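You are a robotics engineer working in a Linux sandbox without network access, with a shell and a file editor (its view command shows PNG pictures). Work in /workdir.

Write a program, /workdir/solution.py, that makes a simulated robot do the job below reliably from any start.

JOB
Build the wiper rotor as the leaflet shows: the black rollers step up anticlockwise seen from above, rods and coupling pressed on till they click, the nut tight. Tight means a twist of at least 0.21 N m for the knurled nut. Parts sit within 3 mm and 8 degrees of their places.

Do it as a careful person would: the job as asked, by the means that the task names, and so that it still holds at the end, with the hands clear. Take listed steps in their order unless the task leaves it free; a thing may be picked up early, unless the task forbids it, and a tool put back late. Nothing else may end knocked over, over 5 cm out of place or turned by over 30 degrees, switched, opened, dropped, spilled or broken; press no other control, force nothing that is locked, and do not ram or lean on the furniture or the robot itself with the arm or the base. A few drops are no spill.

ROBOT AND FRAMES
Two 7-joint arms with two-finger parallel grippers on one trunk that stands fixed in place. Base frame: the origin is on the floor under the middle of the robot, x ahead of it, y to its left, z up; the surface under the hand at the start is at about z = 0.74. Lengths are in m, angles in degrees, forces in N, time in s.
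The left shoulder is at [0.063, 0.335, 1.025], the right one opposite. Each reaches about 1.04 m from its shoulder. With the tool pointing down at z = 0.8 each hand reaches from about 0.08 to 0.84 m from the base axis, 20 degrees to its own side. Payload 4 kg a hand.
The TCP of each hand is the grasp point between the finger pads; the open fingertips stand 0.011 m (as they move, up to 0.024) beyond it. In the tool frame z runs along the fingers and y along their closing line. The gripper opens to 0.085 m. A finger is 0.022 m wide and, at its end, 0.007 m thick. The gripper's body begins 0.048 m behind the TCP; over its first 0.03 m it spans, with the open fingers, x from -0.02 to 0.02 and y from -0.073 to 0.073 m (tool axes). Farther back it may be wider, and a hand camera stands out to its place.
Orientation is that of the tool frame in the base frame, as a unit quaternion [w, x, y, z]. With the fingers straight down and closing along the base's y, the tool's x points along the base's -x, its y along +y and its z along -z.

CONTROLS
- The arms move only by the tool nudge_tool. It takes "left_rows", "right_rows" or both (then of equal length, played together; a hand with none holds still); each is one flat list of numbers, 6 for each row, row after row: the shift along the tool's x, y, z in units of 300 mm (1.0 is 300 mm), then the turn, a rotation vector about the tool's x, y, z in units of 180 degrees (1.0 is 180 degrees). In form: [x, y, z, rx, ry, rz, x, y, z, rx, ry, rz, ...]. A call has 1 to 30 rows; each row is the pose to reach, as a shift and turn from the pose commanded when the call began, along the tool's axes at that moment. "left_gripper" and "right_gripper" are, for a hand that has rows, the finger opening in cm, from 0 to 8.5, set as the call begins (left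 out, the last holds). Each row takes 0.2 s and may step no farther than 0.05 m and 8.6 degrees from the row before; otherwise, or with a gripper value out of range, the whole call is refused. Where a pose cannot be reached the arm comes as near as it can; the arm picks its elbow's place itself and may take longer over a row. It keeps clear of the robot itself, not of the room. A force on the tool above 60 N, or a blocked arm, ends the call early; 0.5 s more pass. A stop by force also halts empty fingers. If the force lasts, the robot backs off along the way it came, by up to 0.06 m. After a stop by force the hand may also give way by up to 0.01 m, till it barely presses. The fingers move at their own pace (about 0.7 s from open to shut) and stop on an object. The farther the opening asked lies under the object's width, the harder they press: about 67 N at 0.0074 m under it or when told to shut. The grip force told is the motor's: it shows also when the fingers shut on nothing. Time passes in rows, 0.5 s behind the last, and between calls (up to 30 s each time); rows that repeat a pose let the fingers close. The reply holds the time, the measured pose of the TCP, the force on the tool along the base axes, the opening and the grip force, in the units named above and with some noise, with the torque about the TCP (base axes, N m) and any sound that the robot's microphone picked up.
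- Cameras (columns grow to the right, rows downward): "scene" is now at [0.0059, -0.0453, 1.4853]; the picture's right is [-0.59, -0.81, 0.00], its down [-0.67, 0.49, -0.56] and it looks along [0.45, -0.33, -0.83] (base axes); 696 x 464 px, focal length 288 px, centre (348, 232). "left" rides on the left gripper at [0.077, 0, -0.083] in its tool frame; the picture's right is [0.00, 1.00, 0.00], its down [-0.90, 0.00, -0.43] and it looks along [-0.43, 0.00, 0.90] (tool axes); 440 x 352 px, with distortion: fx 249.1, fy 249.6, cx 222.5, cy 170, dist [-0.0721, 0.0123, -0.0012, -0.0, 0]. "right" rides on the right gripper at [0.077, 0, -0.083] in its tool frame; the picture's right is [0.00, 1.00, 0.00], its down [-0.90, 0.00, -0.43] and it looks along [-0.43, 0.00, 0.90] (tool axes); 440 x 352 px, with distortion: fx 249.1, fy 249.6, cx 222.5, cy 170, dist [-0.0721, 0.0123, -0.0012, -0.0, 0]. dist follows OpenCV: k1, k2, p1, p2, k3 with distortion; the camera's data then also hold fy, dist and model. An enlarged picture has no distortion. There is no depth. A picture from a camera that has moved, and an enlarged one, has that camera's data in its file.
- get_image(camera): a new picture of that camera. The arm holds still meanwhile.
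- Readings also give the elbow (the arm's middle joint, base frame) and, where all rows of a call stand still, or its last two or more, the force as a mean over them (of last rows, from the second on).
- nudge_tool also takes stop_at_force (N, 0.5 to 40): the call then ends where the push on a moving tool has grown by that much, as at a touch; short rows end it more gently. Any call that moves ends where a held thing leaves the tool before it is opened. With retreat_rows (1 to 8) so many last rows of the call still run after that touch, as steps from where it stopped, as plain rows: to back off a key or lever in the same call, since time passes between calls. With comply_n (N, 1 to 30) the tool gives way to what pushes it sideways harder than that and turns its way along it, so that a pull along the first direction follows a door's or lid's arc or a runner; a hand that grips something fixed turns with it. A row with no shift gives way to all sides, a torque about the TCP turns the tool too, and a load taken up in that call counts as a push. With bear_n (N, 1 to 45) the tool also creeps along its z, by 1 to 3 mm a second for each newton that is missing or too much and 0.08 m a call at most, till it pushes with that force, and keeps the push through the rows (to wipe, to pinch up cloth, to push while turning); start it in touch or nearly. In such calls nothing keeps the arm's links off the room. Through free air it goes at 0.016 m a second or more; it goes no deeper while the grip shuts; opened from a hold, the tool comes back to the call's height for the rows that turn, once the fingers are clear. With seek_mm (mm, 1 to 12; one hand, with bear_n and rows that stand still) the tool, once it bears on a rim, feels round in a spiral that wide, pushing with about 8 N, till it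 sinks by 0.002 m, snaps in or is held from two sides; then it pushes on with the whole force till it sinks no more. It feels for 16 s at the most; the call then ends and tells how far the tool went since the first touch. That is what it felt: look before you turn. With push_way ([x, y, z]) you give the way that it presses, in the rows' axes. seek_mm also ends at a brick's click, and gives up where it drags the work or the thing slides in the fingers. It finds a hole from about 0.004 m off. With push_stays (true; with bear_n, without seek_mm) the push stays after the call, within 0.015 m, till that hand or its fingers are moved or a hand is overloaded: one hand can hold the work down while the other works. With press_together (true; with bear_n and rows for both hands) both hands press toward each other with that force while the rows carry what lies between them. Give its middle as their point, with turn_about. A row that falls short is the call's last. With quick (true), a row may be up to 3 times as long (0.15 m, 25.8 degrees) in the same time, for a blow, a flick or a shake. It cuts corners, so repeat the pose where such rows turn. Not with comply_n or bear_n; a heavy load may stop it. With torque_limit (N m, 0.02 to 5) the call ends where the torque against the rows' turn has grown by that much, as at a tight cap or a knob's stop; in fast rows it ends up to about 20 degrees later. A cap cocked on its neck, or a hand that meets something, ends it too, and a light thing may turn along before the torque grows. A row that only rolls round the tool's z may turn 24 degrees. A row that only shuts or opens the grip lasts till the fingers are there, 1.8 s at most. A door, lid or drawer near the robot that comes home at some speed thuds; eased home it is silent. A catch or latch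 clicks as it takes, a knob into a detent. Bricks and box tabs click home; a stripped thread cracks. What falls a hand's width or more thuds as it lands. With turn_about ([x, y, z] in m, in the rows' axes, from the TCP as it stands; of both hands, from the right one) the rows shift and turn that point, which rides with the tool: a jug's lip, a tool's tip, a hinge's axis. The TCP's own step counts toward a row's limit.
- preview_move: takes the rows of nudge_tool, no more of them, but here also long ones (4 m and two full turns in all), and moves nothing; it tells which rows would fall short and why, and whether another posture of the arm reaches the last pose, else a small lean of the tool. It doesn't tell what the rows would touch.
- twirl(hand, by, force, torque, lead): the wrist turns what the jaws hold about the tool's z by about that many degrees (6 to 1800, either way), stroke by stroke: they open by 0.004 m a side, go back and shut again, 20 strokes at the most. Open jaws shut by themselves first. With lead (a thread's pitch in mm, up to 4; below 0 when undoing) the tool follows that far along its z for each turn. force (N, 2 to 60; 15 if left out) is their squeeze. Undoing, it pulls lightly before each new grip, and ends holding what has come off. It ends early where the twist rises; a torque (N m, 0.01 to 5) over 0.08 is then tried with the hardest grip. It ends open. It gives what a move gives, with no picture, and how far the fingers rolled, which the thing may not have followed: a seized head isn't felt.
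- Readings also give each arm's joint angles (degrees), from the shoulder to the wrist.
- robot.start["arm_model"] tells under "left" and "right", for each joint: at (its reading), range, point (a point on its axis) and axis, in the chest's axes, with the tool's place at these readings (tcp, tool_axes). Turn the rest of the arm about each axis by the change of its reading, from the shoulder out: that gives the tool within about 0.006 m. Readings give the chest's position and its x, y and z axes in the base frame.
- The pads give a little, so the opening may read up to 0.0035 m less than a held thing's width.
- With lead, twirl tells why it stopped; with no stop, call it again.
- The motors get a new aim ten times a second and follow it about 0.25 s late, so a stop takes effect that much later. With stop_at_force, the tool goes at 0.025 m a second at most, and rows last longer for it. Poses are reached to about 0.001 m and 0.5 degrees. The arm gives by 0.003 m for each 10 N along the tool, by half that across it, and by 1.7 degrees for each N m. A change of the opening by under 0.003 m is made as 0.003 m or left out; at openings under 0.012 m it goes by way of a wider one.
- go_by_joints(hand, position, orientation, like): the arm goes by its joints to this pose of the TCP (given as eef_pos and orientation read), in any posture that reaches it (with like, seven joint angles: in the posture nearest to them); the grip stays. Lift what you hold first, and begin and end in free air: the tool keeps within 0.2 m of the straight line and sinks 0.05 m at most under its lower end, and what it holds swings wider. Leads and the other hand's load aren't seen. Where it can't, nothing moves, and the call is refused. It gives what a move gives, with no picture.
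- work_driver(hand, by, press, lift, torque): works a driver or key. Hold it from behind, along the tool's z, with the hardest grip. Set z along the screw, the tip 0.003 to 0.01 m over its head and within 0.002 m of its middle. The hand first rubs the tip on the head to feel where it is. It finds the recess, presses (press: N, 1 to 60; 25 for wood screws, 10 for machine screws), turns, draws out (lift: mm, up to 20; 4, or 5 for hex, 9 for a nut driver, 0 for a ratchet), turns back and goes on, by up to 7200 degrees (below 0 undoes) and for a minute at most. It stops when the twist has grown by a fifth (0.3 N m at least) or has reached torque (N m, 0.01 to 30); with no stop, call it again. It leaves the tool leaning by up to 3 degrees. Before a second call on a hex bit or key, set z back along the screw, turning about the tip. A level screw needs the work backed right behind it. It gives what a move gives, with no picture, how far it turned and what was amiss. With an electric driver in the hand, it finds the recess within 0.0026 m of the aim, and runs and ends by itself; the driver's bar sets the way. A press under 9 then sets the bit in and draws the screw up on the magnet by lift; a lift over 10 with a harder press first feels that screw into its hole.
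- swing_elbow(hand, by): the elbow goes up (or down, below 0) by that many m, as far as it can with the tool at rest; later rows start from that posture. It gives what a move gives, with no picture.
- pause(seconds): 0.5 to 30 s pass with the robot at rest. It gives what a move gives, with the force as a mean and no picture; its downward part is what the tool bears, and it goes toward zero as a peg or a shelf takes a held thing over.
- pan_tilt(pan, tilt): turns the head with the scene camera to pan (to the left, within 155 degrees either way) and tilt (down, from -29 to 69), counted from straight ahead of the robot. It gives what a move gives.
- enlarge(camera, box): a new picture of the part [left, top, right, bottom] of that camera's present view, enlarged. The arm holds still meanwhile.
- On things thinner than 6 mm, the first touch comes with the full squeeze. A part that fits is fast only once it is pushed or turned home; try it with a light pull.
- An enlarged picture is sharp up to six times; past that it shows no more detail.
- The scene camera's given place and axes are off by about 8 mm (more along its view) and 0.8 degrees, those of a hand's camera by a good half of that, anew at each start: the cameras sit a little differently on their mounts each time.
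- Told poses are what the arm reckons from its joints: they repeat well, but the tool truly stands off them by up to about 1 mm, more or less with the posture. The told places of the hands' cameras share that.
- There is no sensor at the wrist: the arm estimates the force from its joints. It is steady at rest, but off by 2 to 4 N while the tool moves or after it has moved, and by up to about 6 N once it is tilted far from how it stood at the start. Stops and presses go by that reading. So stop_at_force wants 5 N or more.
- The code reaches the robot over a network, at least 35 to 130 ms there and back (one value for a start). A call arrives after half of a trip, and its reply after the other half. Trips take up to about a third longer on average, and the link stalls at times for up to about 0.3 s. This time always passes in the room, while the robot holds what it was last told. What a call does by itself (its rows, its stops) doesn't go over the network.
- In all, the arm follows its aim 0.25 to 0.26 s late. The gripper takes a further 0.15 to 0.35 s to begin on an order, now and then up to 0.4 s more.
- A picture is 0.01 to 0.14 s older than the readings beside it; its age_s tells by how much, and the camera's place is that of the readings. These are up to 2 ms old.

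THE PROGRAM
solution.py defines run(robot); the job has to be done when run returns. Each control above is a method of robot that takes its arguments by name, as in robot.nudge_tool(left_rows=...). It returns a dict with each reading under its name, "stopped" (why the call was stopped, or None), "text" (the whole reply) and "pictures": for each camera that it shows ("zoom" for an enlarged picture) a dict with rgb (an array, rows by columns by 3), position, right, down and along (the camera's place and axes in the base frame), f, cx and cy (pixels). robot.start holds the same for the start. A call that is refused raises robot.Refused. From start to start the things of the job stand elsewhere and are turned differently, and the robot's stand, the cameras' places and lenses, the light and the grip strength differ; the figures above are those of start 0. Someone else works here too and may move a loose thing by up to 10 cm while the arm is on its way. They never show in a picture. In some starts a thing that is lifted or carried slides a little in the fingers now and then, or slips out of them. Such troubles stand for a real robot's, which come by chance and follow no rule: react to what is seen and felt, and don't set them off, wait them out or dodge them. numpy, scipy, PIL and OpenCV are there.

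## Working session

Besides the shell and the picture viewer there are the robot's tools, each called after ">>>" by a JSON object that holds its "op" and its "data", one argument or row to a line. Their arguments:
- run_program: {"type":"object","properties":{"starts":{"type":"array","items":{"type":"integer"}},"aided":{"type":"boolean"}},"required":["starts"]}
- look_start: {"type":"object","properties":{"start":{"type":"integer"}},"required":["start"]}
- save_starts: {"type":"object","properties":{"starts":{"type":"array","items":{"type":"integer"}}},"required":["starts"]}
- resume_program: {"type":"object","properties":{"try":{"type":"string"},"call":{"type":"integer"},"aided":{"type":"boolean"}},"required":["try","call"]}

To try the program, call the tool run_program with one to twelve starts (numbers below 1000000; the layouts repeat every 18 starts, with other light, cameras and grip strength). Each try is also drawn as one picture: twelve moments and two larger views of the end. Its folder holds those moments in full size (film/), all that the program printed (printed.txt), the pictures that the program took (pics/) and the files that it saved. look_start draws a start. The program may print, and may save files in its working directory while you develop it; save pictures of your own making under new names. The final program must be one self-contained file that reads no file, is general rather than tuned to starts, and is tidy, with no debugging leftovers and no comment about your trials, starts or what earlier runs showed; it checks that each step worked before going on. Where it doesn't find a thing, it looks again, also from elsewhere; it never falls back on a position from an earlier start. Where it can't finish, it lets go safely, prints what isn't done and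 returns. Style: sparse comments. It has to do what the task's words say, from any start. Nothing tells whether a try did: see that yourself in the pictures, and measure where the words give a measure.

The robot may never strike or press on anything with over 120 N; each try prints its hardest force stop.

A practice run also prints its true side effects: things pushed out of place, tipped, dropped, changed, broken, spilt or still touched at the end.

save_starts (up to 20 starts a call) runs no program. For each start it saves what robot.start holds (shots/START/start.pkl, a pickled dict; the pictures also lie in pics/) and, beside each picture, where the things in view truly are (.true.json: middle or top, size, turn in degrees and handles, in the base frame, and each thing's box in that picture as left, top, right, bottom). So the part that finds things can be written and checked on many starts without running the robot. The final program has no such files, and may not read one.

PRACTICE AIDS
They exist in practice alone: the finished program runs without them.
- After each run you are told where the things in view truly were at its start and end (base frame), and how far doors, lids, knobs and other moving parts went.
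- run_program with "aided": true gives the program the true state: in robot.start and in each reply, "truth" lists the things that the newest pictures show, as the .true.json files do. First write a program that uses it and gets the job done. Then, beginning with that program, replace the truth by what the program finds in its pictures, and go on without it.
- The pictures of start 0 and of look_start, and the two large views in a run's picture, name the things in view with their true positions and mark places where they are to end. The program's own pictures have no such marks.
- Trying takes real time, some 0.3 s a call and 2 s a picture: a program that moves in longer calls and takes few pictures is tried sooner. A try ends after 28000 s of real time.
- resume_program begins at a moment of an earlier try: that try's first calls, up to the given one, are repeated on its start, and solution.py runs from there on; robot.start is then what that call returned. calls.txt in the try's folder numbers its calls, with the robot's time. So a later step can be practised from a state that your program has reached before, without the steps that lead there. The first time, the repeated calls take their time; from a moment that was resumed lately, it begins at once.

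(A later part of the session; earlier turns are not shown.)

>>> {"op": "run_program", "data": {
  "starts": [1,13,20,25,31,19,18,21,24,26,27,28]
}}

```text
start 1: the program ran to its end; ended at 1206 s after 674 calls; force stops 0; side effects: none; picture: runs/025_start1/film.png
truly, at the start (base frame, m): rotor shaft middle [0.733, -0.136, 0.836], turned -170.0 degrees; thrust ring middle [0.374, 0.112, 0.744], turned 93.0 degrees; short roller middle [0.473, -0.126, 0.75], turned -119.0 degrees; long roller middle [0.523, -0.034, 0.758], turned 122.0 degrees; long roller middle [0.524, 0.023, 0.758], turned 89.0 degrees; thrust ring middle [0.555, -0.175, 0.744], turned 100.0 degrees; long roller middle [0.613, -0.064, 0.758], turned 15.0 degrees; short roller middle [0.613, -0.147, 0.75], turned 84.0 degrees; long roller middle [0.465, -0.075, 0.758], turned 61.0 degrees; thrust ring middle [0.355, -0.019, 0.744], turned 115.0 degrees; long roller middle [0.406, -0.13, 0.758], turned -52.0 degrees; long roller middle [0.525, -0.112, 0.758], turned -5.0 degrees; short roller middle [0.655, 0.074, 0.75], turned 24.0 degrees; top spider middle [0.48, -0.328, 0.75], turned -98.0 degrees; distributor dish middle [0.43, -0.474, 0.747], turned 82.0 degrees; guide rod middle [0.775, -0.235, 0.807], turned -90.0 degrees
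truly, at the end (base frame, m): rotor shaft middle [0.733, -0.134, 0.836], turned 170.0 degrees; thrust ring middle [0.766, -0.162, 0.765], turned -52.0 degrees; short roller middle [0.766, -0.163, 0.851], turned 157.0 degrees; long roller middle [0.692, -0.149, 0.843], turned 165.0 degrees; long roller middle [0.767, -0.162, 0.823], turned 29.0 degrees; thrust ring middle [0.741, -0.091, 0.765], turned -172.0 degrees; long roller middle [0.692, -0.149, 0.787], turned 18.0 degrees; short roller middle [0.74, -0.092, 0.779], turned 123.0 degrees; long roller middle [0.74, -0.091, 0.843], turned -79.0 degrees; thrust ring middle [0.691, -0.149, 0.765], turned 108.0 degrees; long roller middle [0.765, -0.162, 0.787], turned 60.0 degrees; long roller middle [0.74, -0.09, 0.807], turned 80.0 degrees; short roller middle [0.692, -0.148, 0.815], turned 26.0 degrees; top spider middle [0.734, -0.123, 0.873], turned 169.0 degrees; distributor dish middle [0.733, -0.134, 0.89], turned -95.0 degrees; guide rod middle [0.741, -0.091, 0.812], turned -145.0 degrees
white roller in layer 2 of rod C: the move was cut short
The nut took a twist of about 0.33 N m.
The rotor is built.

start 13: the program ran to its end; ended at 966 s after 609 calls; force stops 0; side effects: none; picture: runs/025_start13/film.png
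truly, at the start (base frame, m): rotor shaft middle [0.517, -0.153, 0.836], turned -105.0 degrees; thrust ring middle [0.632, -0.177, 0.744], turned -83.0 degrees; short roller middle [0.384, -0.105, 0.75], turned 91.0 degrees; long roller middle [0.743, 0.039, 0.758], turned 31.0 degrees; long roller middle [0.514, -0.03, 0.758], turned -37.0 degrees; thrust ring middle [0.553, -0.312, 0.744], turned 16.0 degrees; long roller middle [0.621, -0.032, 0.758], turned -32.0 degrees; short roller middle [0.529, 0.03, 0.75], turned 164.0 degrees; long roller middle [0.391, -0.024, 0.758], turned 177.0 degrees; thrust ring middle [0.348, -0.241, 0.744], turned -36.0 degrees; long roller middle [0.629, -0.086, 0.758], turned 164.0 degrees; long roller middle [0.392, -0.156, 0.758], turned 111.0 degrees; short roller middle [0.679, -0.142, 0.75], turned -51.0 degrees; top spider middle [0.438, -0.307, 0.75], turned -97.0 degrees; distributor dish middle [0.403, -0.484, 0.747], turned -76.0 degrees; guide rod middle [0.725, -0.285, 0.807], turned -90.0 degrees
truly, at the end (base frame, m): rotor shaft middle [0.52, -0.151, 0.836], turned -110.0 degrees; thrust ring middle [0.554, -0.123, 0.765], turned 39.0 degrees; short roller middle [0.554, -0.122, 0.779], turned 102.0 degrees; long roller middle [0.478, -0.136, 0.843], turned -11.0 degrees; long roller middle [0.477, -0.136, 0.787], turned -74.0 degrees; long roller middle [0.528, -0.194, 0.823], turned 13.0 degrees; short roller middle [0.528, -0.194, 0.851], turned -161.0 degrees; long roller middle [0.553, -0.123, 0.843], turned 146.0 degrees; long roller middle [0.554, -0.123, 0.807], turned 118.0 degrees; long roller middle [0.527, -0.193, 0.787], turned 155.0 degrees; short roller middle [0.477, -0.135, 0.815],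 turned -75.0 degrees; top spider middle [0.509, -0.147, 0.873], turned -111.0 degrees; distributor dish middle [0.52, -0.151, 0.89], turned -23.0 degrees; guide rod middle [0.553, -0.123, 0.812], turned -57.0 degrees; guide rod middle [0.478, -0.135, 0.812], turned 34.0 degrees; guide rod middle [0.527, -0.194, 0.812], turned -136.0 degrees
thrust ring on rod A: the thrust ring is not where it was
thrust ring on rod B: the thrust ring has left the fingers
The nut took a twist of about 0.31 N m.
The rotor is built.

start 20: the program ran to its end; ended at 1204 s after 718 calls; force stops 0; side effects: none; picture: runs/025_start20/film.png
truly, at the start (base frame, m): rotor shaft middle [0.565, -0.095, 0.836], turned 12.0 degrees; thrust ring middle [0.391, -0.033, 0.744], turned 34.0 degrees; short roller middle [0.495, 0.098, 0.75], turned -29.0 degrees; long roller middle [0.547, 0.068, 0.758], turned 123.0 degrees; long roller middle [0.299, -0.385, 0.758], turned -51.0 degrees; thrust ring middle [0.641, 0.018, 0.744], turned 24.0 degrees; long roller middle [0.277, 0.014, 0.758], turned -105.0 degrees; short roller middle [0.375, 0.084, 0.75], turned -72.0 degrees; long roller middle [0.279, -0.054, 0.758], turned -1.0 degrees; thrust ring middle [0.311, 0.077, 0.744], turned -13.0 degrees; long roller middle [0.348, 0.159, 0.758], turned 2.0 degrees; long roller middle [0.296, -0.208, 0.758], turned 21.0 degrees; short roller middle [0.378, -0.372, 0.75], turned 13.0 degrees; top spider middle [0.401, -0.13, 0.75], turned 118.0 degrees; distributor dish middle [0.558, -0.223, 0.747], turned 10.0 degrees; guide rod middle [0.675, -0.185, 0.807], turned -90.0 degrees
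truly, at the end (base frame, m): rotor shaft middle [0.569, -0.092, 0.836], turned -4.0 degrees; thrust ring middle [0.533, -0.066, 0.765], turned -24.0 degrees; short roller middle [0.609, -0.072, 0.779], turned -72.0 degrees; long roller middle [0.533, -0.066, 0.787], turned 73.0 degrees; long roller middle [0.533, -0.067, 0.843], turned 59.0 degrees; thrust ring middle [0.609, -0.073, 0.765], turned -88.0 degrees; long roller middle [0.566, -0.135, 0.823], turned -100.0 degrees; short roller middle [0.533, -0.067, 0.815], turned -135.0 degrees; long roller middle [0.565, -0.135, 0.787], turned 18.0 degrees; long roller middle [0.609, -0.073, 0.843], turned -62.0 degrees; short roller middle [0.566, -0.135, 0.851], turned 83.0 degrees; top spider middle [0.579, -0.087, 0.873], turned 115.0 degrees; distributor dish middle [0.569, -0.092, 0.89], turned 27.0 degrees; guide rod middle [0.608, -0.073, 0.812], turned -75.0 degrees; guide rod middle [0.533, -0.067, 0.812], turned 10.0 degrees; guide rod middle [0.565, -0.136, 0.812], turned -154.0 degrees
guide rod B: the guide rod has left the fingers
distributor dish: the move was cut short
knurled nut: the knurled nut has left the fingers
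The nut took a twist of about 0.61 N m.
The rotor is built.

start 25: the program ran to its end; ended at 942 s after 488 calls; force stops 0; side effects: none; picture: runs/025_start25/film.png
truly, at the start (base frame, m): rotor shaft middle [0.54, -0.05, 0.836], turned 90.0 degrees; thrust ring middle [0.625, -0.156, 0.744], turned -26.0 degrees; short roller middle [0.301, -0.154, 0.75], turned -31.0 degrees; long roller middle [0.406, 0.049, 0.758], turned -37.0 degrees; long roller middle [0.587, -0.261, 0.758], turned -140.0 degrees; thrust ring middle [0.361, 0.108, 0.744], turned -9.0 degrees; long roller middle [0.552, 0.047, 0.758], turned -13.0 degrees; short roller middle [0.251, 0.06, 0.75], turned 70.0 degrees; long roller middle [0.428, -0.078, 0.758], turned -122.0 degrees; thrust ring middle [0.654, -0.02, 0.744], turned -109.0 degrees; long roller middle [0.626, 0.07, 0.758], turned 32.0 degrees; long roller middle [0.501, 0.05, 0.758], turned 45.0 degrees; short roller middle [0.543, -0.365, 0.75], turned 158.0 degrees; top spider middle [0.292, -0.022, 0.75], turned 0.0 degrees; distributor dish middle [0.491, -0.166, 0.747], turned -67.0 degrees; guide rod middle [0.675, -0.185, 0.807], turned -90.0 degrees
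truly, at the end (base frame, m): rotor shaft middle [0.54, -0.05, 0.836], turned 90.0 degrees; thrust ring middle [0.565, -0.061, 0.756], turned -66.0 degrees; short roller middle [0.301, -0.154, 0.75], turned -31.0 degrees; long roller middle [0.406, 0.049, 0.758], turned -37.0 degrees; long roller middle [0.587, -0.261, 0.758], turned -140.0 degrees; thrust ring middle [0.518, -0.012, 0.765], turned -125.0 degrees; long roller middle [0.552, 0.047, 0.758], turned -13.0 degrees; short roller middle [0.251, 0.06, 0.75], turned 70.0 degrees; long roller middle [0.428, -0.078, 0.758], turned -122.0 degrees; thrust ring middle [0.585, -0.05, 0.765], turned -15.0 degrees; long roller middle [0.626, 0.07, 0.758], turned 32.0 degrees; long roller middle [0.501, 0.05, 0.758], turned 45.0 degrees; short roller middle [0.543, -0.365, 0.75], turned 158.0 degrees; top spider middle [0.292, -0.022, 0.75], turned 0.0 degrees; distributor dish middle [0.491, -0.166, 0.747], turned -67.0 degrees; guide rod middle [0.584, -0.05, 0.812], turned -100.0 degrees
thrust ring on rod A: the move was cut short
thrust ring on rod B: the move was cut short
thrust ring on rod C: no thrust ring is to be had
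thrust ring on rod C: no thrust ring is to be had
thrust ring on rod C: no thrust ring is to be had
thrust ring on rod C: no thrust ring is to be had
thrust ring on rod C: no thrust ring is to be had
thrust ring on rod C: no thrust ring is to be had
thrust ring on rod C: no thrust ring is to be had
thrust ring on rod C: no thrust ring is to be had
thrust ring on rod C: no thrust ring is to be had
thrust ring on rod C: no thrust ring is to be had
Stopped: thrust ring on rod C keeps failing. Not done: thrust ring on rod C, black roller in layer 1 of rod A, white roller in layer 1 of rod B, white roller in layer 1 of rod C, white roller in layer 2 of rod A, black roller in layer 2 of rod B, white roller in layer 2 of rod C, white roller in layer 3 of rod A, white roller in layer 3 of rod B, black roller in layer 3 of rod C, top spider, distributor dish, knurled nut, coupling

start 31: the program ran to its end; ended at 906 s after 591 calls; force stops 0; side effects: none; picture: runs/025_start31/film.png
truly, at the start (base frame, m): rotor shaft middle [0.517, -0.153, 0.836], turned -105.0 degrees; thrust ring middle [0.632, -0.177, 0.744], turned -83.0 degrees; short roller middle [0.384, -0.105, 0.75], turned 91.0 degrees; long roller middle [0.743, 0.038, 0.758], turned 31.0 degrees; long roller middle [0.514, -0.031, 0.758], turned -37.0 degrees; thrust ring middle [0.552, -0.312, 0.744], turned 16.0 degrees; long roller middle [0.621, -0.032, 0.758], turned -32.0 degrees; short roller middle [0.529, 0.029, 0.75], turned 164.0 degrees; long roller middle [0.391, -0.024, 0.758], turned 177.0 degrees; thrust ring middle [0.348, -0.241, 0.744], turned -36.0 degrees; long roller middle [0.629, -0.086, 0.758], turned 164.0 degrees; long roller middle [0.392,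 -0.156, 0.758], turned 111.0 degrees; short roller middle [0.678, -0.143, 0.75], turned -51.0 degrees; top spider middle [0.437, -0.307, 0.75], turned -97.0 degrees; distributor dish middle [0.403, -0.484, 0.747], turned -76.0 degrees; guide rod middle [0.725, -0.285, 0.807], turned -90.0 degrees
truly, at the end (base frame, m): rotor shaft middle [0.518, -0.151, 0.836], turned -107.0 degrees; thrust ring middle [0.549, -0.121, 0.765], turned -91.0 degrees; short roller middle [0.55, -0.121, 0.779], turned 95.0 degrees; long roller middle [0.476, -0.139, 0.843], turned -6.0 degrees; long roller middle [0.476, -0.139, 0.787], turned -64.0 degrees; thrust ring middle [0.475, -0.139, 0.765], turned 19.0 degrees; long roller middle [0.529, -0.194, 0.823], turned 22.0 degrees; short roller middle [0.529, -0.193, 0.851], turned -156.0 degrees; long roller middle [0.551, -0.12, 0.843], turned 150.0 degrees; long roller middle [0.551, -0.122, 0.807], turned 120.0 degrees; long roller middle [0.528, -0.193, 0.787], turned 161.0 degrees; short roller middle [0.477, -0.139, 0.815], turned -79.0 degrees; top spider middle [0.508, -0.148, 0.873], turned -107.0 degrees; distributor dish middle [0.518, -0.151, 0.89], turned -63.0 degrees; guide rod middle [0.55, -0.121, 0.812], turned -47.0 degrees; guide rod middle [0.476, -0.139, 0.812], turned 38.0 degrees
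The nut took a twist of about 0.28 N m.
The rotor is built.

start 19: the program ran to its end; ended at 1021 s after 614 calls; force stops 0; side effects: none; picture: runs/025_start19/film.png
truly, at the start (base frame, m): rotor shaft middle [0.733, -0.137, 0.836], turned -170.0 degrees; thrust ring middle [0.374, 0.112, 0.744], turned 93.0 degrees; short roller middle [0.473, -0.126, 0.75], turned -119.0 degrees; long roller middle [0.523, -0.034, 0.758], turned 122.0 degrees; long roller middle [0.524, 0.023, 0.758], turned 89.0 degrees; thrust ring middle [0.555, -0.175, 0.744], turned 100.0 degrees; long roller middle [0.613, -0.064, 0.758], turned 15.0 degrees; short roller middle [0.613, -0.148, 0.75], turned 84.0 degrees; long roller middle [0.465, -0.075, 0.758], turned 61.0 degrees; thrust ring middle [0.355, -0.019, 0.744], turned 115.0 degrees; long roller middle [0.406, -0.13, 0.758], turned -52.0 degrees; long roller middle [0.524, -0.112, 0.758], turned -5.0 degrees; short roller middle [0.655, 0.073, 0.75], turned 24.0 degrees; top spider middle [0.48, -0.328, 0.75], turned -98.0 degrees; distributor dish middle [0.43, -0.475, 0.747], turned 82.0 degrees; guide rod middle [0.775, -0.235, 0.807], turned -90.0 degrees
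truly, at the end (base frame, m): rotor shaft middle [0.733, -0.134, 0.836], turned -176.0 degrees; thrust ring middle [0.772, -0.154, 0.765], turned -39.0 degrees; short roller middle [0.773, -0.154, 0.851], turned 172.0 degrees; long roller middle [0.772, -0.153, 0.823], turned 10.0 degrees; long roller middle [0.731, -0.09, 0.843], turned 32.0 degrees; thrust ring middle [0.73, -0.09, 0.765], turned -161.0 degrees; long roller middle [0.697, -0.16, 0.787], turned 43.0 degrees; short roller middle [0.73, -0.09, 0.779], turned 132.0 degrees; long roller middle [0.697, -0.158, 0.843], turned 45.0 degrees; thrust ring middle [0.696, -0.158, 0.765], turned 125.0 degrees; long roller middle [0.772, -0.154, 0.787], turned 76.0 degrees; long roller middle [0.729, -0.09, 0.807], turned 94.0 degrees; short roller middle [0.696, -0.159, 0.815], turned 36.0 degrees; top spider middle [0.733, -0.123, 0.873], turned -177.0 degrees; distributor dish middle [0.733, -0.134, 0.89], turned -175.0 degrees; guide rod middle [0.73, -0.091, 0.812], turned -131.0 degrees
knurled nut: the knurled nut is not where it was
The nut took a twist of about 0.28 N m.
The rotor is built.

start 18: the program ran to its end; ended at 924 s after 582 calls; force stops 0; side effects: none; picture: runs/025_start18/film.png
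truly, at the start (base frame, m): rotor shaft middle [0.406, -0.404, 0.836], turned -105.0 degrees; thrust ring middle [0.559, -0.084, 0.744], turned -110.0 degrees; short roller middle [0.312, -0.084, 0.75], turned -69.0 degrees; long roller middle [0.327, -0.025, 0.758], turned -45.0 degrees; long roller middle [0.488, 0.114, 0.758], turned 20.0 degrees; thrust ring middle [0.317, 0.078, 0.744], turned -102.0 degrees; long roller middle [0.384, -0.099, 0.758], turned -113.0 degrees; short roller middle [0.502, -0.061, 0.75], turned -170.0 degrees; long roller middle [0.539, -0.007, 0.758], turned -177.0 degrees; thrust ring middle [0.318, 0.026, 0.744], turned 33.0 degrees; long roller middle [0.441, 0.015, 0.758], turned -103.0 degrees; long roller middle [0.432, -0.072, 0.758], turned 176.0 degrees; short roller middle [0.569, -0.167, 0.75], turned -55.0 degrees; top spider middle [0.453, -0.207, 0.75], turned -14.0 degrees; distributor dish middle [0.226, -0.484, 0.747], turned -95.0 degrees; guide rod middle [0.625, -0.235, 0.807], turned -90.0 degrees
truly, at the end (base frame, m): rotor shaft middle [0.407, -0.403, 0.836], turned -112.0 degrees; thrust ring middle [0.441, -0.376, 0.765], turned 128.0 degrees; short roller middle [0.367, -0.388, 0.815], turned -116.0 degrees; long roller middle [0.441, -0.377, 0.807], turned 107.0 degrees; long roller middle [0.366, -0.387, 0.843], turned -50.0 degrees; thrust ring middle [0.413, -0.447, 0.765], turned -98.0 degrees; long roller middle [0.366, -0.386, 0.787], turned -157.0 degrees; short roller middle [0.413, -0.446, 0.851], turned -126.0 degrees; long roller middle [0.413, -0.447, 0.823], turned -132.0 degrees; thrust ring middle [0.366, -0.387, 0.765], turned -29.0 degrees; long roller middle [0.441, -0.375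, 0.843], turned -134.0 degrees; long roller middle [0.413, -0.448, 0.787], turned -149.0 degrees; short roller middle [0.442, -0.375, 0.779], turned -101.0 degrees; top spider middle [0.397, -0.399, 0.873], turned -112.0 degrees; distributor dish middle [0.407, -0.403, 0.89], turned -178.0 degrees; guide rod middle [0.413, -0.447, 0.812], turned -37.0 degrees
The nut took a twist of about 0.29 N m.
The rotor is built.

start 21: the program ran to its end; ended at 1010 s after 592 calls; force stops 0; side effects: none; picture: runs/025_start21/film.png
truly, at the start (base frame, m): rotor shaft middle [0.486, -0.266, 0.836], turned 154.0 degrees; thrust ring middle [0.54, -0.121, 0.744], turned -164.0 degrees; short roller middle [0.476, 0.091, 0.75], turned -171.0 degrees; long roller middle [0.673, -0.004, 0.758], turned -67.0 degrees; long roller middle [0.583, 0.146, 0.758], turned -174.0 degrees; thrust ring middle [0.588, -0.08, 0.744], turned 138.0 degrees; long roller middle [0.586, -0.144, 0.758], turned -11.0 degrees; short roller middle [0.642, -0.074, 0.75], turned -60.0 degrees; long roller middle [0.615, 0.016, 0.758], turned 39.0 degrees; thrust ring middle [0.514, 0.004, 0.744], turned -16.0 degrees; long roller middle [0.533, 0.102, 0.758], turned -174.0 degrees; long roller middle [0.518, -0.048, 0.758], turned -147.0 degrees; short roller middle [0.716, -0.135, 0.75], turned -91.0 degrees; top spider middle [0.57, -0.437, 0.75], turned 9.0 degrees; distributor dish middle [0.443, -0.13, 0.747], turned 136.0 degrees; guide rod middle [0.725, -0.185, 0.807], turned -90.0 degrees
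truly, at the end (base frame, m): rotor shaft middle [0.487, -0.266, 0.836], turned 149.0 degrees; thrust ring middle [0.51, -0.228, 0.765], turned 115.0 degrees; short roller middle [0.509, -0.305, 0.851], turned 73.0 degrees; long roller middle [0.509, -0.304, 0.823], turned 1.0 degrees; long roller middle [0.444, -0.266, 0.843], turned 153.0 degrees; thrust ring middle [0.444, -0.265, 0.765], turned 90.0 degrees; long roller middle [0.443, -0.266, 0.787], turned -11.0 degrees; short roller middle [0.51, -0.228, 0.779], turned -1.0 degrees; long roller middle [0.51, -0.229, 0.807], turned -63.0 degrees; thrust ring middle [0.509, -0.305, 0.765], turned 17.0 degrees; long roller middle [0.511, -0.228, 0.843], turned 175.0 degrees; long roller middle [0.509, -0.305, 0.787], turned 121.0 degrees; short roller middle [0.444, -0.265, 0.815], turned -150.0 degrees; top spider middle [0.477, -0.266, 0.873], turned -92.0 degrees; distributor dish middle [0.488, -0.266, 0.89], turned 109.0 degrees; guide rod middle [0.509, -0.304, 0.812], turned -151.0 degrees
thrust ring on rod B: the thrust ring is not where it was
The nut took a twist of about 0.28 N m.
The rotor is built.

start 24: the program ran to its end; ended at 1156 s after 682 calls; force stops 0; side effects: none; picture: runs/025_start24/film.png
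truly, at the start (base frame, m): rotor shaft middle [0.526, -0.01, 0.836], turned 68.0 degrees; thrust ring middle [0.559, -0.155, 0.744], turned 1.0 degrees; short roller middle [0.338, -0.279, 0.75], turned 140.0 degrees; long roller middle [0.387, -0.117, 0.758], turned 29.0 degrees; long roller middle [0.439, -0.15, 0.758], turned 41.0 degrees; thrust ring middle [0.72, 0.061, 0.744], turned 31.0 degrees; long roller middle [0.665, 0.056, 0.758], turned -49.0 degrees; short roller middle [0.64, -0.064, 0.75], turned 120.0 degrees; long roller middle [0.336, 0.135, 0.758], turned -68.0 degrees; thrust ring middle [0.347, 0.072, 0.744], turned -179.0 degrees; long roller middle [0.705, -0.067, 0.758], turned -79.0 degrees; long roller middle [0.612, -0.153, 0.758], turned -113.0 degrees; short roller middle [0.531, -0.256, 0.75], turned 78.0 degrees; top spider middle [0.578, -0.409, 0.75], turned -179.0 degrees; distributor dish middle [0.407, -0.393, 0.747], turned -75.0 degrees; guide rod middle [0.725, -0.185, 0.807], turned -90.0 degrees
truly, at the end (base frame, m): rotor shaft middle [0.527, -0.009, 0.836], turned 63.0 degrees; thrust ring middle [0.525, 0.035, 0.765], turned -53.0 degrees; short roller middle [0.567, -0.029, 0.851], turned 99.0 degrees; long roller middle [0.567, -0.028, 0.823], turned 127.0 degrees; long roller middle [0.566, -0.028, 0.787], turned -49.0 degrees; thrust ring middle [0.567, -0.029, 0.765], turned 103.0 degrees; long roller middle [0.49, -0.034, 0.787], turned -152.0 degrees; short roller middle [0.525, 0.035, 0.779], turned -47.0 degrees; long roller middle [0.491, -0.033, 0.843], turned -95.0 degrees; long roller middle [0.526, 0.035, 0.843], turned -141.0 degrees; long roller middle [0.525, 0.034, 0.807], turned 180.0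 degrees; short roller middle [0.491, -0.033, 0.815], turned 118.0 degrees; top spider middle [0.527, 0.002, 0.873], turned -177.0 degrees; distributor dish middle [0.528, -0.009, 0.89], turned -33.0 degrees; guide rod middle [0.525, 0.035, 0.812], turned -17.0 degrees; guide rod middle [0.491, -0.033, 0.812], turned -17.0 degrees
thrust ring on rod C: the move was cut short
white roller in layer 1 of rod B: the white roller has left the fingers
The nut took a twist of about 0.31 N m.
The rotor is built.

start 26: the program ran to its end; ended at 949 s after 589 calls; force stops 0; side effects: none; picture: runs/025_start26/film.png
truly, at the start (base frame, m): rotor shaft middle [0.682, -0.119, 0.836], turned 175.0 degrees; thrust ring middle [0.588, 0.126, 0.744], turned 124.0 degrees; short roller middle [0.467, 0.087, 0.75], turned 154.0 degrees; long roller middle [0.726, 0.09, 0.758], turned 109.0 degrees; long roller middle [0.393, -0.387, 0.758], turned -126.0 degrees; thrust ring middle [0.514, 0.08, 0.744], turned -23.0 degrees; long roller middle [0.783, -0.063, 0.758], turned -130.0 degrees; short roller middle [0.375, -0.155, 0.75], turned -106.0 degrees; long roller middle [0.674, 0.158, 0.758], turned -4.0 degrees; thrust ring middle [0.474, 0.14, 0.744], turned -22.0 degrees; long roller middle [0.476, 0.0, 0.758], turned 64.0 degrees; long roller middle [0.664, -0.014, 0.758], turned 42.0 degrees; short roller middle [0.573, -0.119, 0.75], turned 107.0 degrees; top spider middle [0.479, -0.291, 0.75], turned -86.0 degrees; distributor dish middle [0.496, -0.13, 0.747], turned -5.0 degrees; guide rod middle [0.775, -0.185, 0.807], turned -90.0 degrees
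truly, at the end (base frame, m): rotor shaft middle [0.684, -0.118, 0.836], turned 164.0 degrees; thrust ring middle [0.642, -0.129, 0.765], turned 118.0 degrees; short roller middle [0.643, -0.128, 0.815], turned 139.0 degrees; long roller middle [0.697, -0.076, 0.807], turned 13.0 degrees; long roller middle [0.642, -0.128, 0.843], turned -102.0 degrees; thrust ring middle [0.697, -0.076, 0.765], turned 27.0 degrees; long roller middle [0.716, -0.149, 0.787], turned -33.0 degrees; short roller middle [0.716, -0.15, 0.851], turned 93.0 degrees; long roller middle [0.697, -0.077, 0.843], turned -111.0 degrees; thrust ring middle [0.715, -0.149, 0.765], turned 29.0 degrees; long roller middle [0.714, -0.149, 0.823], turned -23.0 degrees; long roller middle [0.643, -0.129, 0.787], turned 14.0 degrees; short roller middle [0.697, -0.075, 0.779], turned 130.0 degrees; top spider middle [0.674, -0.121, 0.873], turned -76.0 degrees; distributor dish middle [0.684, -0.118, 0.89], turned -17.0 degrees; guide rod middle [0.697, -0.076, 0.812], turned -151.0 degrees
The nut took a twist of about 0.39 N m.
The rotor is built.

start 27: the program ran to its end; ended at 1100 s after 650 calls; force stops 0; side effects: none; picture: runs/025_start27/film.png
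truly, at the start (base frame, m): rotor shaft middle [0.606, -0.13, 0.836], turned 164.0 degrees; thrust ring middle [0.477, -0.037, 0.744], turned 111.0 degrees; short roller middle [0.414, -0.277, 0.75], turned -168.0 degrees; long roller middle [0.513, 0.023, 0.758], turned -36.0 degrees; long roller middle [0.352, -0.095, 0.758], turned -115.0 degrees; thrust ring middle [0.631, -0.31, 0.744], turned 45.0 degrees; long roller middle [0.305, -0.174, 0.758], turned -172.0 degrees; short roller middle [0.607, 0.0, 0.75], turned 50.0 degrees; long roller middle [0.477, -0.157, 0.758], turned -152.0 degrees; thrust ring middle [0.429, -0.122, 0.744], turned -146.0 degrees; long roller middle [0.311, 0.049, 0.758], turned 27.0 degrees; long roller middle [0.578, 0.076, 0.758], turned 56.0 degrees; short roller middle [0.408, 0.014, 0.75], turned 63.0 degrees; top spider middle [0.316, -0.305, 0.75], turned 112.0 degrees; distributor dish middle [0.452, -0.466, 0.747], turned 32.0 degrees; guide rod middle [0.675, -0.285, 0.807], turned -90.0 degrees
truly, at the end (base frame, m): rotor shaft middle [0.608, -0.128, 0.836], turned 154.0 degrees; thrust ring middle [0.628, -0.088, 0.765], turned -23.0 degrees; short roller middle [0.634, -0.164, 0.851], turned 130.0 degrees; long roller middle [0.634, -0.165, 0.787], turned -149.0 degrees; long roller middle [0.628, -0.089, 0.807], turned -130.0 degrees; thrust ring middle [0.633, -0.165, 0.765], turned -20.0 degrees; long roller middle [0.634, -0.164, 0.823], turned 97.0 degrees; short roller middle [0.628, -0.087, 0.779], turned 5.0 degrees; long roller middle [0.564, -0.131, 0.787], turned -176.0 degrees; thrust ring middle [0.565, -0.131, 0.765], turned -171.0 degrees; long roller middle [0.628, -0.088, 0.843], turned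 -5.0 degrees; long roller middle [0.565, -0.131, 0.843], turned 37.0 degrees; short roller middle [0.565, -0.131, 0.815], turned 44.0 degrees; top spider middle [0.615, -0.137, 0.873], turned 34.0 degrees; distributor dish middle [0.609, -0.128, 0.89], turned 60.0 degrees; guide rod middle [0.627, -0.088, 0.812], turned -32.0 degrees
white roller in layer 2 of rod A: the move was cut short
The nut took a twist of about 0.31 N m.
The rotor is built.

start 28: the program ran to its end; ended at 1056 s after 636 calls; force stops 0; side effects: none; picture: runs/025_start28/film.png
truly, at the start (base frame, m): rotor shaft middle [0.571, -0.098, 0.836], turned -81.0 degrees; thrust ring middle [0.724, -0.054, 0.744], turned 150.0 degrees; short roller middle [0.317, 0.127, 0.75], turned -96.0 degrees; long roller middle [0.595, 0.175, 0.758], turned 33.0 degrees; long roller middle [0.363, -0.175, 0.758], turned -11.0 degrees; thrust ring middle [0.61, 0.117, 0.744], turned 33.0 degrees; long roller middle [0.548, 0.064, 0.758], turned 147.0 degrees; short roller middle [0.337, 0.044, 0.75], turned -66.0 degrees; long roller middle [0.386, -0.055, 0.758], turned -131.0 degrees; thrust ring middle [0.519, 0.112, 0.744], turned 20.0 degrees; long roller middle [0.357, -0.227, 0.758], turned 34.0 degrees; long roller middle [0.487, -0.204, 0.758], turned -147.0 degrees; short roller middle [0.495, 0.044, 0.75], turned 92.0 degrees; top spider middle [0.496, -0.306, 0.75], turned -107.0 degrees; distributor dish middle [0.655, -0.319, 0.747], turned -99.0 degrees; guide rod middle [0.725, -0.185, 0.807], turned -90.0 degrees
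truly, at the end (base frame, m): rotor shaft middle [0.572, -0.098, 0.836], turned -83.0 degrees; thrust ring middle [0.589, -0.058, 0.765], turned 70.0 degrees; short roller middle [0.599, -0.134, 0.851], turned 146.0 degrees; long roller middle [0.53, -0.104, 0.843], turned 15.0 degrees; long roller middle [0.599, -0.133, 0.823], turned 60.0 degrees; thrust ring middle [0.599, -0.134, 0.765], turned 111.0 degrees; long roller middle [0.599, -0.133, 0.787], turned -151.0 degrees; short roller middle [0.53, -0.104, 0.815], turned -83.0 degrees; long roller middle [0.589, -0.059, 0.807], turned 66.0 degrees; thrust ring middle [0.529, -0.104, 0.765], turned -27.0 degrees; long roller middle [0.59, -0.059, 0.843], turned 41.0 degrees; long roller middle [0.529, -0.104, 0.787], turned -135.0 degrees; short roller middle [0.589, -0.058, 0.779], turned 139.0 degrees; top spider middle [0.562, -0.1, 0.873], turned -83.0 degrees; distributor dish middle [0.572, -0.099, 0.89], turned -49.0 degrees; guide rod middle [0.589, -0.058, 0.812], turned -38.0 degrees
black roller in layer 1 of rod A: the fingers did not get hold of the black roller
The nut took a twist of about 0.26 N m.
The rotor is built.
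```

View /workdir/runs/025_start25/film.png

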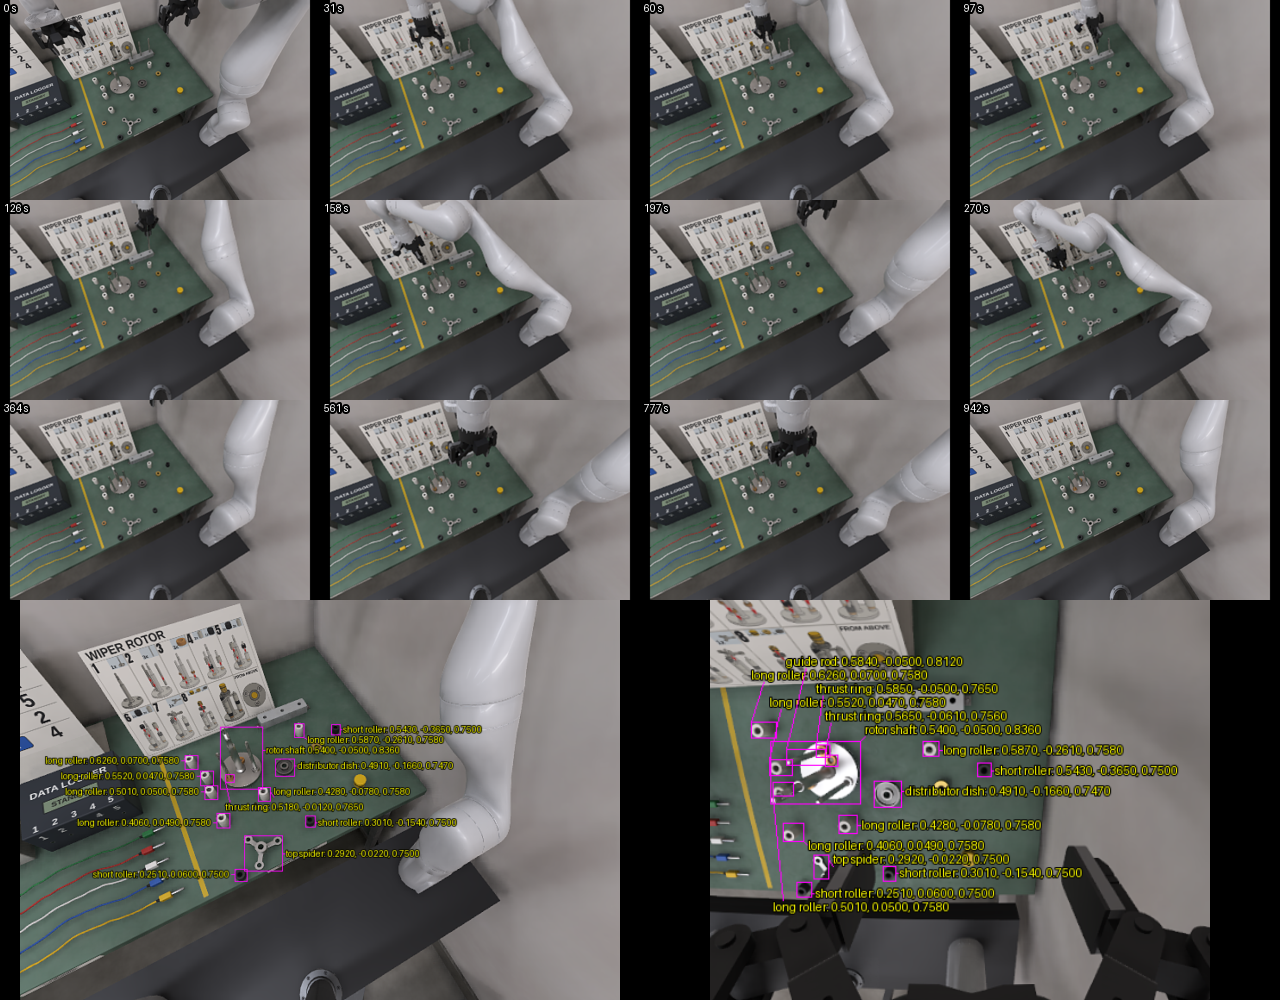

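```bash
cd /workdir && cp -r src src_025; grep -n "PRINT\|^==\|left the tool\|thud\|examine\|round" runs/025_start25/log.txt | cut -c1-220 | head -60
```

```text
8:== calibrating the camera cpu 3
22:== guide rod A cpu 10
50:== guide rod B cpu 11
79:== guide rod C cpu 12
107:== thrust ring on rod A cpu 12
118:play<go<travel t=165.4 [652.  -19.4 865.7] F [ 0.8 -0.2  0.4] w 0.0 g 34 3 (right hand): the held thing left the tool; the commanded  heard: thud
119:PRINT thrust ring on rod A: the move was cut short
149:jump<travel<examine t=228.6 [703.7  25.6 958.9] F [ 0.4  0.8 -0.5] w 85.1 g 0  [28 62 -3 21  3 87  0]
151:jump<travel<examine t=233.7 [697.2 -37.4 964.2] F [ 0.7  0.8 -0.5] w 85.1 g 0  [ 20  62  -1  19  -8  95 -62]
152:jump<travel<examine t=240.9 [646.6  53.2 965.4] F [ 0.2 -0.1  0.1] w 85.1 g 0  [37 62  0 18 10 96 62]
169:  examine thrust ring 0 [655.7  -1.3 744.5] 1.00 views 42 45 -> (0, array([655.4,  -2.9, 743.7]), 139, 0)
170:  round distr0(490,-165,1.0) top s0(290,-10,1.0) knurl0(504,-278,1.0) thrus0(623,-155,1.0) coupl0(343,-334,1.0) thrus0(359,108,1.0) white0(500,51,1.0) white0(404,49,1.0) white0(551,47,1.0) white0(585,-260,1.0) white0
197:== thrust ring on rod B cpu 54
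210:jump<travel<carry t=301.2 [554.9 -50.4 970.3] F [-1.1  2.8  0.8] w 0.0 g 34 hand): the held thing left the tool; the commanded pose is n heard: thud [ 30  38   1  65  -1  76 -63]
211:PRINT thrust ring on rod B: the move was cut short
245:  round distr0(489,-165,1.0) top s0(290,-10,1.0) knurl0(505,-278,1.0) coupl0(343,-333,1.0) white0(500,50,1.0) thrus0(359,110,1.0) white0(426,-76,1.0) white0(551,47,1.0) white0(405,49,1.0) white0(624,70,1.0) white0(58
272:== thrust ring on rod C cpu 94
298:  round distr0(490,-165,1.0) top s0(290,-10,1.0) knurl0(504,-278,1.0) coupl0(343,-333,1.0) white0(500,51,1.0) white0(405,49,1.0) white0(551,47,1.0) white0(426,-77,1.0) white0(624,71,1.0) white0(585,-260,1.0) black0(5
299:PRINT thrust ring on rod C: no thrust ring is to be had
327:  round distr0(489,-165,1.0) top s0(290,-10,1.0) knurl0(504,-278,1.0) coupl0(342,-333,1.0) white0(500,51,1.0) white0(426,-76,1.0) white0(404,49,1.0) white0(551,47,1.0) white0(586,-259,1.0) white0(624,71,1.0) black0(2
328:PRINT thrust ring on rod C: no thrust ring is to be had
352:  round distr0(489,-165,1.0) top s0(290,-10,1.0) knurl0(504,-278,1.0) coupl0(343,-333,1.0) white0(500,51,1.0) white0(404,49,1.0) white0(551,47,1.0) white0(427,-77,1.0) white0(585,-259,1.0) white0(624,70,1.0) black0(5
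353:PRINT thrust ring on rod C: no thrust ring is to be had
384:  round distr0(489,-166,1.0) top s0(290,-10,1.0) knurl0(505,-278,1.0) coupl0(342,-333,1.0) white0(499,50,1.0) white0(403,48,1.0) white0(426,-76,1.0) white0(585,-259,1.0) white0(550,46,1.0) white0(624,71,1.0) black0(5
385:PRINT thrust ring on rod C: no thrust ring is to be had
419:  round distr0(490,-165,1.0) top s0(290,-10,1.0) knurl0(505,-278,1.0) coupl0(343,-333,1.0) white0(500,51,1.0) white0(551,47,1.0) white0(404,49,1.0) white0(426,-76,1.0) white0(585,-259,1.0) white0(624,70,1.0) black0(5
420:PRINT thrust ring on rod C: no thrust ring is to be had
447:  round distr0(489,-166,1.0) top s0(290,-10,1.0) knurl0(504,-278,1.0) coupl0(343,-334,1.0) white0(500,51,1.0) white0(404,49,1.0) white0(426,-76,1.0) white0(551,47,1.0) white0(624,70,1.0) white0(585,-260,1.0) black0(5
448:PRINT thrust ring on rod C: no thrust ring is to be had
479:  round distr0(490,-166,1.0) top s0(290,-10,1.0) coupl0(342,-333,1.0) knurl0(505,-278,1.0) white0(499,51,1.0) white0(404,49,1.0) white0(550,47,1.0) white0(426,-76,1.0) white0(624,71,1.0) white0(585,-259,1.0) black0(2
480:PRINT thrust ring on rod C: no thrust ring is to be had
502:  round distr0(489,-165,1.0) top s0(290,-10,1.0) knurl0(504,-277,1.0) coupl0(342,-334,1.0) white0(404,49,1.0) white0(427,-76,1.0) white0(551,47,1.0) white0(500,50,1.0) white0(585,-259,1.0) white0(625,70,1.0) black0(2
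503:PRINT thrust ring on rod C: no thrust ring is to be had
535:  round distr0(489,-166,1.0) top s0(290,-10,1.0) knurl0(505,-278,1.0) coupl0(343,-333,1.0) white0(404,49,1.0) white0(551,47,1.0) white0(427,-76,1.0) white0(500,51,1.0) white0(586,-259,1.0) white0(624,71,1.0) black0(5
536:PRINT thrust ring on rod C: no thrust ring is to be had
561:  round distr0(489,-166,1.0) top s0(290,-11,1.0) knurl0(504,-278,1.0) coupl0(343,-333,1.0) white0(404,49,1.0) white0(499,51,1.0) white0(426,-76,1.0) white0(550,47,1.0) white0(585,-259,1.0) white0(624,70,1.0) black0(5
562:PRINT thrust ring on rod C: no thrust ring is to be had
563:PRINT Stopped: thrust ring on rod C keeps failing. Not done: thrust ring on rod C, black roller in layer 1 of rod A, white roller in layer 1 of rod B, white roller in layer 1 of rod C, white roller in layer 2 of rod 
```

```bash
cd /workdir && cat dev/slips.py; python dev/slips.py 025; grep -n -B14 -A6 "did not get hold" runs/025_start28/log.txt | cut -c1-200
```

```text
import glob,re,sys,numpy as np
for f in sorted(glob.glob('/workdir/runs/0*/log.txt')):
    if f[14:17]<(sys.argv[1] if len(sys.argv)>1 else '014'): continue
    t0=None;name='';n=0
    for l in open(f):
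        if l.startswith('=='): name=l[3:].split(' cpu')[0]
        m=re.match(r'(\S+) t=([\d.]+) \[([^\]]*)\] F \[[^\]]*\] w ([\d.]+) g (\d+)',l)
        if not m: continue
        t=float(m[2]);p=np.array(m[3].split(),float)
        if re.search(r'grip<(take|pick)',m[1]) and int(m[5])>5: t0,path,last,prev,n=t,0,p,(0,0),n+1;w=m[4];continue
        if t0 is not None:
            path+=np.linalg.norm(p-last);last=p
            if 'left the tool' in l: print(f[14:26],'pick',n,name[:30],m[1][:24],'t %.1f..%.1f path %.0f..%.0f z %.0f'%(prev[0],t-t0,prev[1],path,p[2]-740),'w',w,'thud'*('thud' in l));t0=None
            else: prev=(t-t0,path)
025_start1/l pick 12 white roller in layer 2 of rod jump<travel<carry t 2.7..8.6 path 56..67 z 96 w 25.7 
025_start13/ pick 5 thrust ring on rod B play<go<insert t 9.1..11.1 path 458..482 z 143 w 21.1 thud
025_start20/ pick 2 guide rod B play<go<lift t 0.0..1.3 path 0..45 z 171 w 9.7 
025_start20/ pick 18 distributor dish play<go<travel t 1.2..2.5 path 25..90 z 112 w 53.2 
025_start20/ pick 20 knurled nut play<go<lift t 0.0..1.3 path 0..25 z 53 w 31.7 
025_start24/ pick 6 thrust ring on rod C play<go<travel t 1.2..3.5 path 25..206 z 232 w 21.7 thud
025_start24/ pick 9 white roller in layer 1 of rod play<go<lift t 0.0..1.3 path 0..24 z 64 w 25.6 
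025_start25/ pick 4 thrust ring on rod A play<go<travel t 1.1..2.7 path 25..100 z 126 w 21.7 thud
025_start25/ pick 6 thrust ring on rod B jump<travel<carry t 7.8..9.3 path 206..332 z 230 w 21.3 thud
025_start27/ pick 10 white roller in layer 2 of rod play<go<travel t 1.2..2.5 path 25..52 z 92 w 25.9 
260-  [76] fit settle [403.   47.4 753.5] y 24.2 d [-0.5  0.4 -0.1] [-0.3 -0.1  0. ] sup 0.62
261-  [77] fit settle [401.9  52.4 753. ] y -18.2 d [-0.   0.2  0. ] [ 0.4 -0.  -0. ] sup 0.42
262-  [78] fit settle [396.8  48.6 753.6] y 17.7 d [-0.6  0.5  0.1] [ 0.5 -0.  -0. ] sup 0.37
263-  [79] fit settle [403.6  46.  753.4] y -147.0 d [-0.4  0.4 -0.2] [0.  0.2 0. ] sup 0.56
264-  [80] fit settle [409.4  41.9 752.7] y -117.6 d [0.3 0.7 0.4] [1.1 0.1 0. ] sup 0.48
265-  [81] fit settle [396.7  47.9 753.5] y 20.9 d [-0.5  0.3 -0.2] [ 0.2 -0.1 -0. ] sup 0.42
266-  [82] fit settle [405.4  43.9 752.9] y -115.0 d [ 0.1  0.7 -0.5] [1.9 0.1 0. ] sup 0.50
267-  [83] fit settle [410.1  36.5 752.8] y 73.6 d [ 0.2 -0.9  0.1] [-3.2 -0.5  0. ] sup 0.39
268-  [84] fit settle [411.3  43.3 753.1] y -77.5 d [-0.1  0.2 -0.1] [-0.9  0.1 -0. ] sup 0.43
269-  [85] fit settle [417.1  47.3 753. ] y -50.5 d [0.  0.4 0.2] [-1.  0. -0.] sup 0.56
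270-  [86] fit settle [423.1  44.4 752.8] y -21.4 d [0.2 0.5 0.5] [0.8 0.2 0. ] sup 0.39
271-  [87] fit settle [413.7  44.6 753.3] y -49.8 d [-0.3 -0.2  0. ] [-2.4  0.2 -0. ] sup 0.46
272-  examine black roller 0 [411.3  50.2 750. ] 1.00 views 54 57 -> (0, array([409.5,  50.3, 749.5]), 126, 0)
273-  round top s0(507,-310,1.0) distr0(656,-321,1.0) knurl0(376,-298,1.0) white0(358,-228,1.0) white0(364,-176,1.0) coupl0(623,-220,1.0) white0(387,-54,1.0) white0(550,63,1.0) white0(488,-204,1.0) wh
274:PRINT black roller in layer 1 of rod A: the fingers did not get hold of the black roller
275-  grasp [409.5  50.3 739.5] [np.float64(2.628316596969692) <<run_path>.Pose object at 0x7f554912e390>]
276-play<go<travel t=344.1 [386.4  99.4 958.3] F [0.5 1.3 0.4] w 40.0 g 0 
277-jump<travel<pick t=347.7 [416.1  58.3 805.6] F [0.5 2.4 0.5] w 40.0 g 0  [48 62  0 53  1 90  2]
278-  [88] fit pinpoint [409.   49.8 739.7] y -0.0 d [0.2 0.2 0.2] [-0.  0. -0.] sup 0.95
279-play<go<pick t=349.1 [414.8  56.8 785.1] F [1.4 2.9 1.5] w 40.0 g 0 
280-play<go<pick t=350.6 [415.9  57.1 769. ] F [0.8 1.9 0.7] w 40.0 g 0 
```

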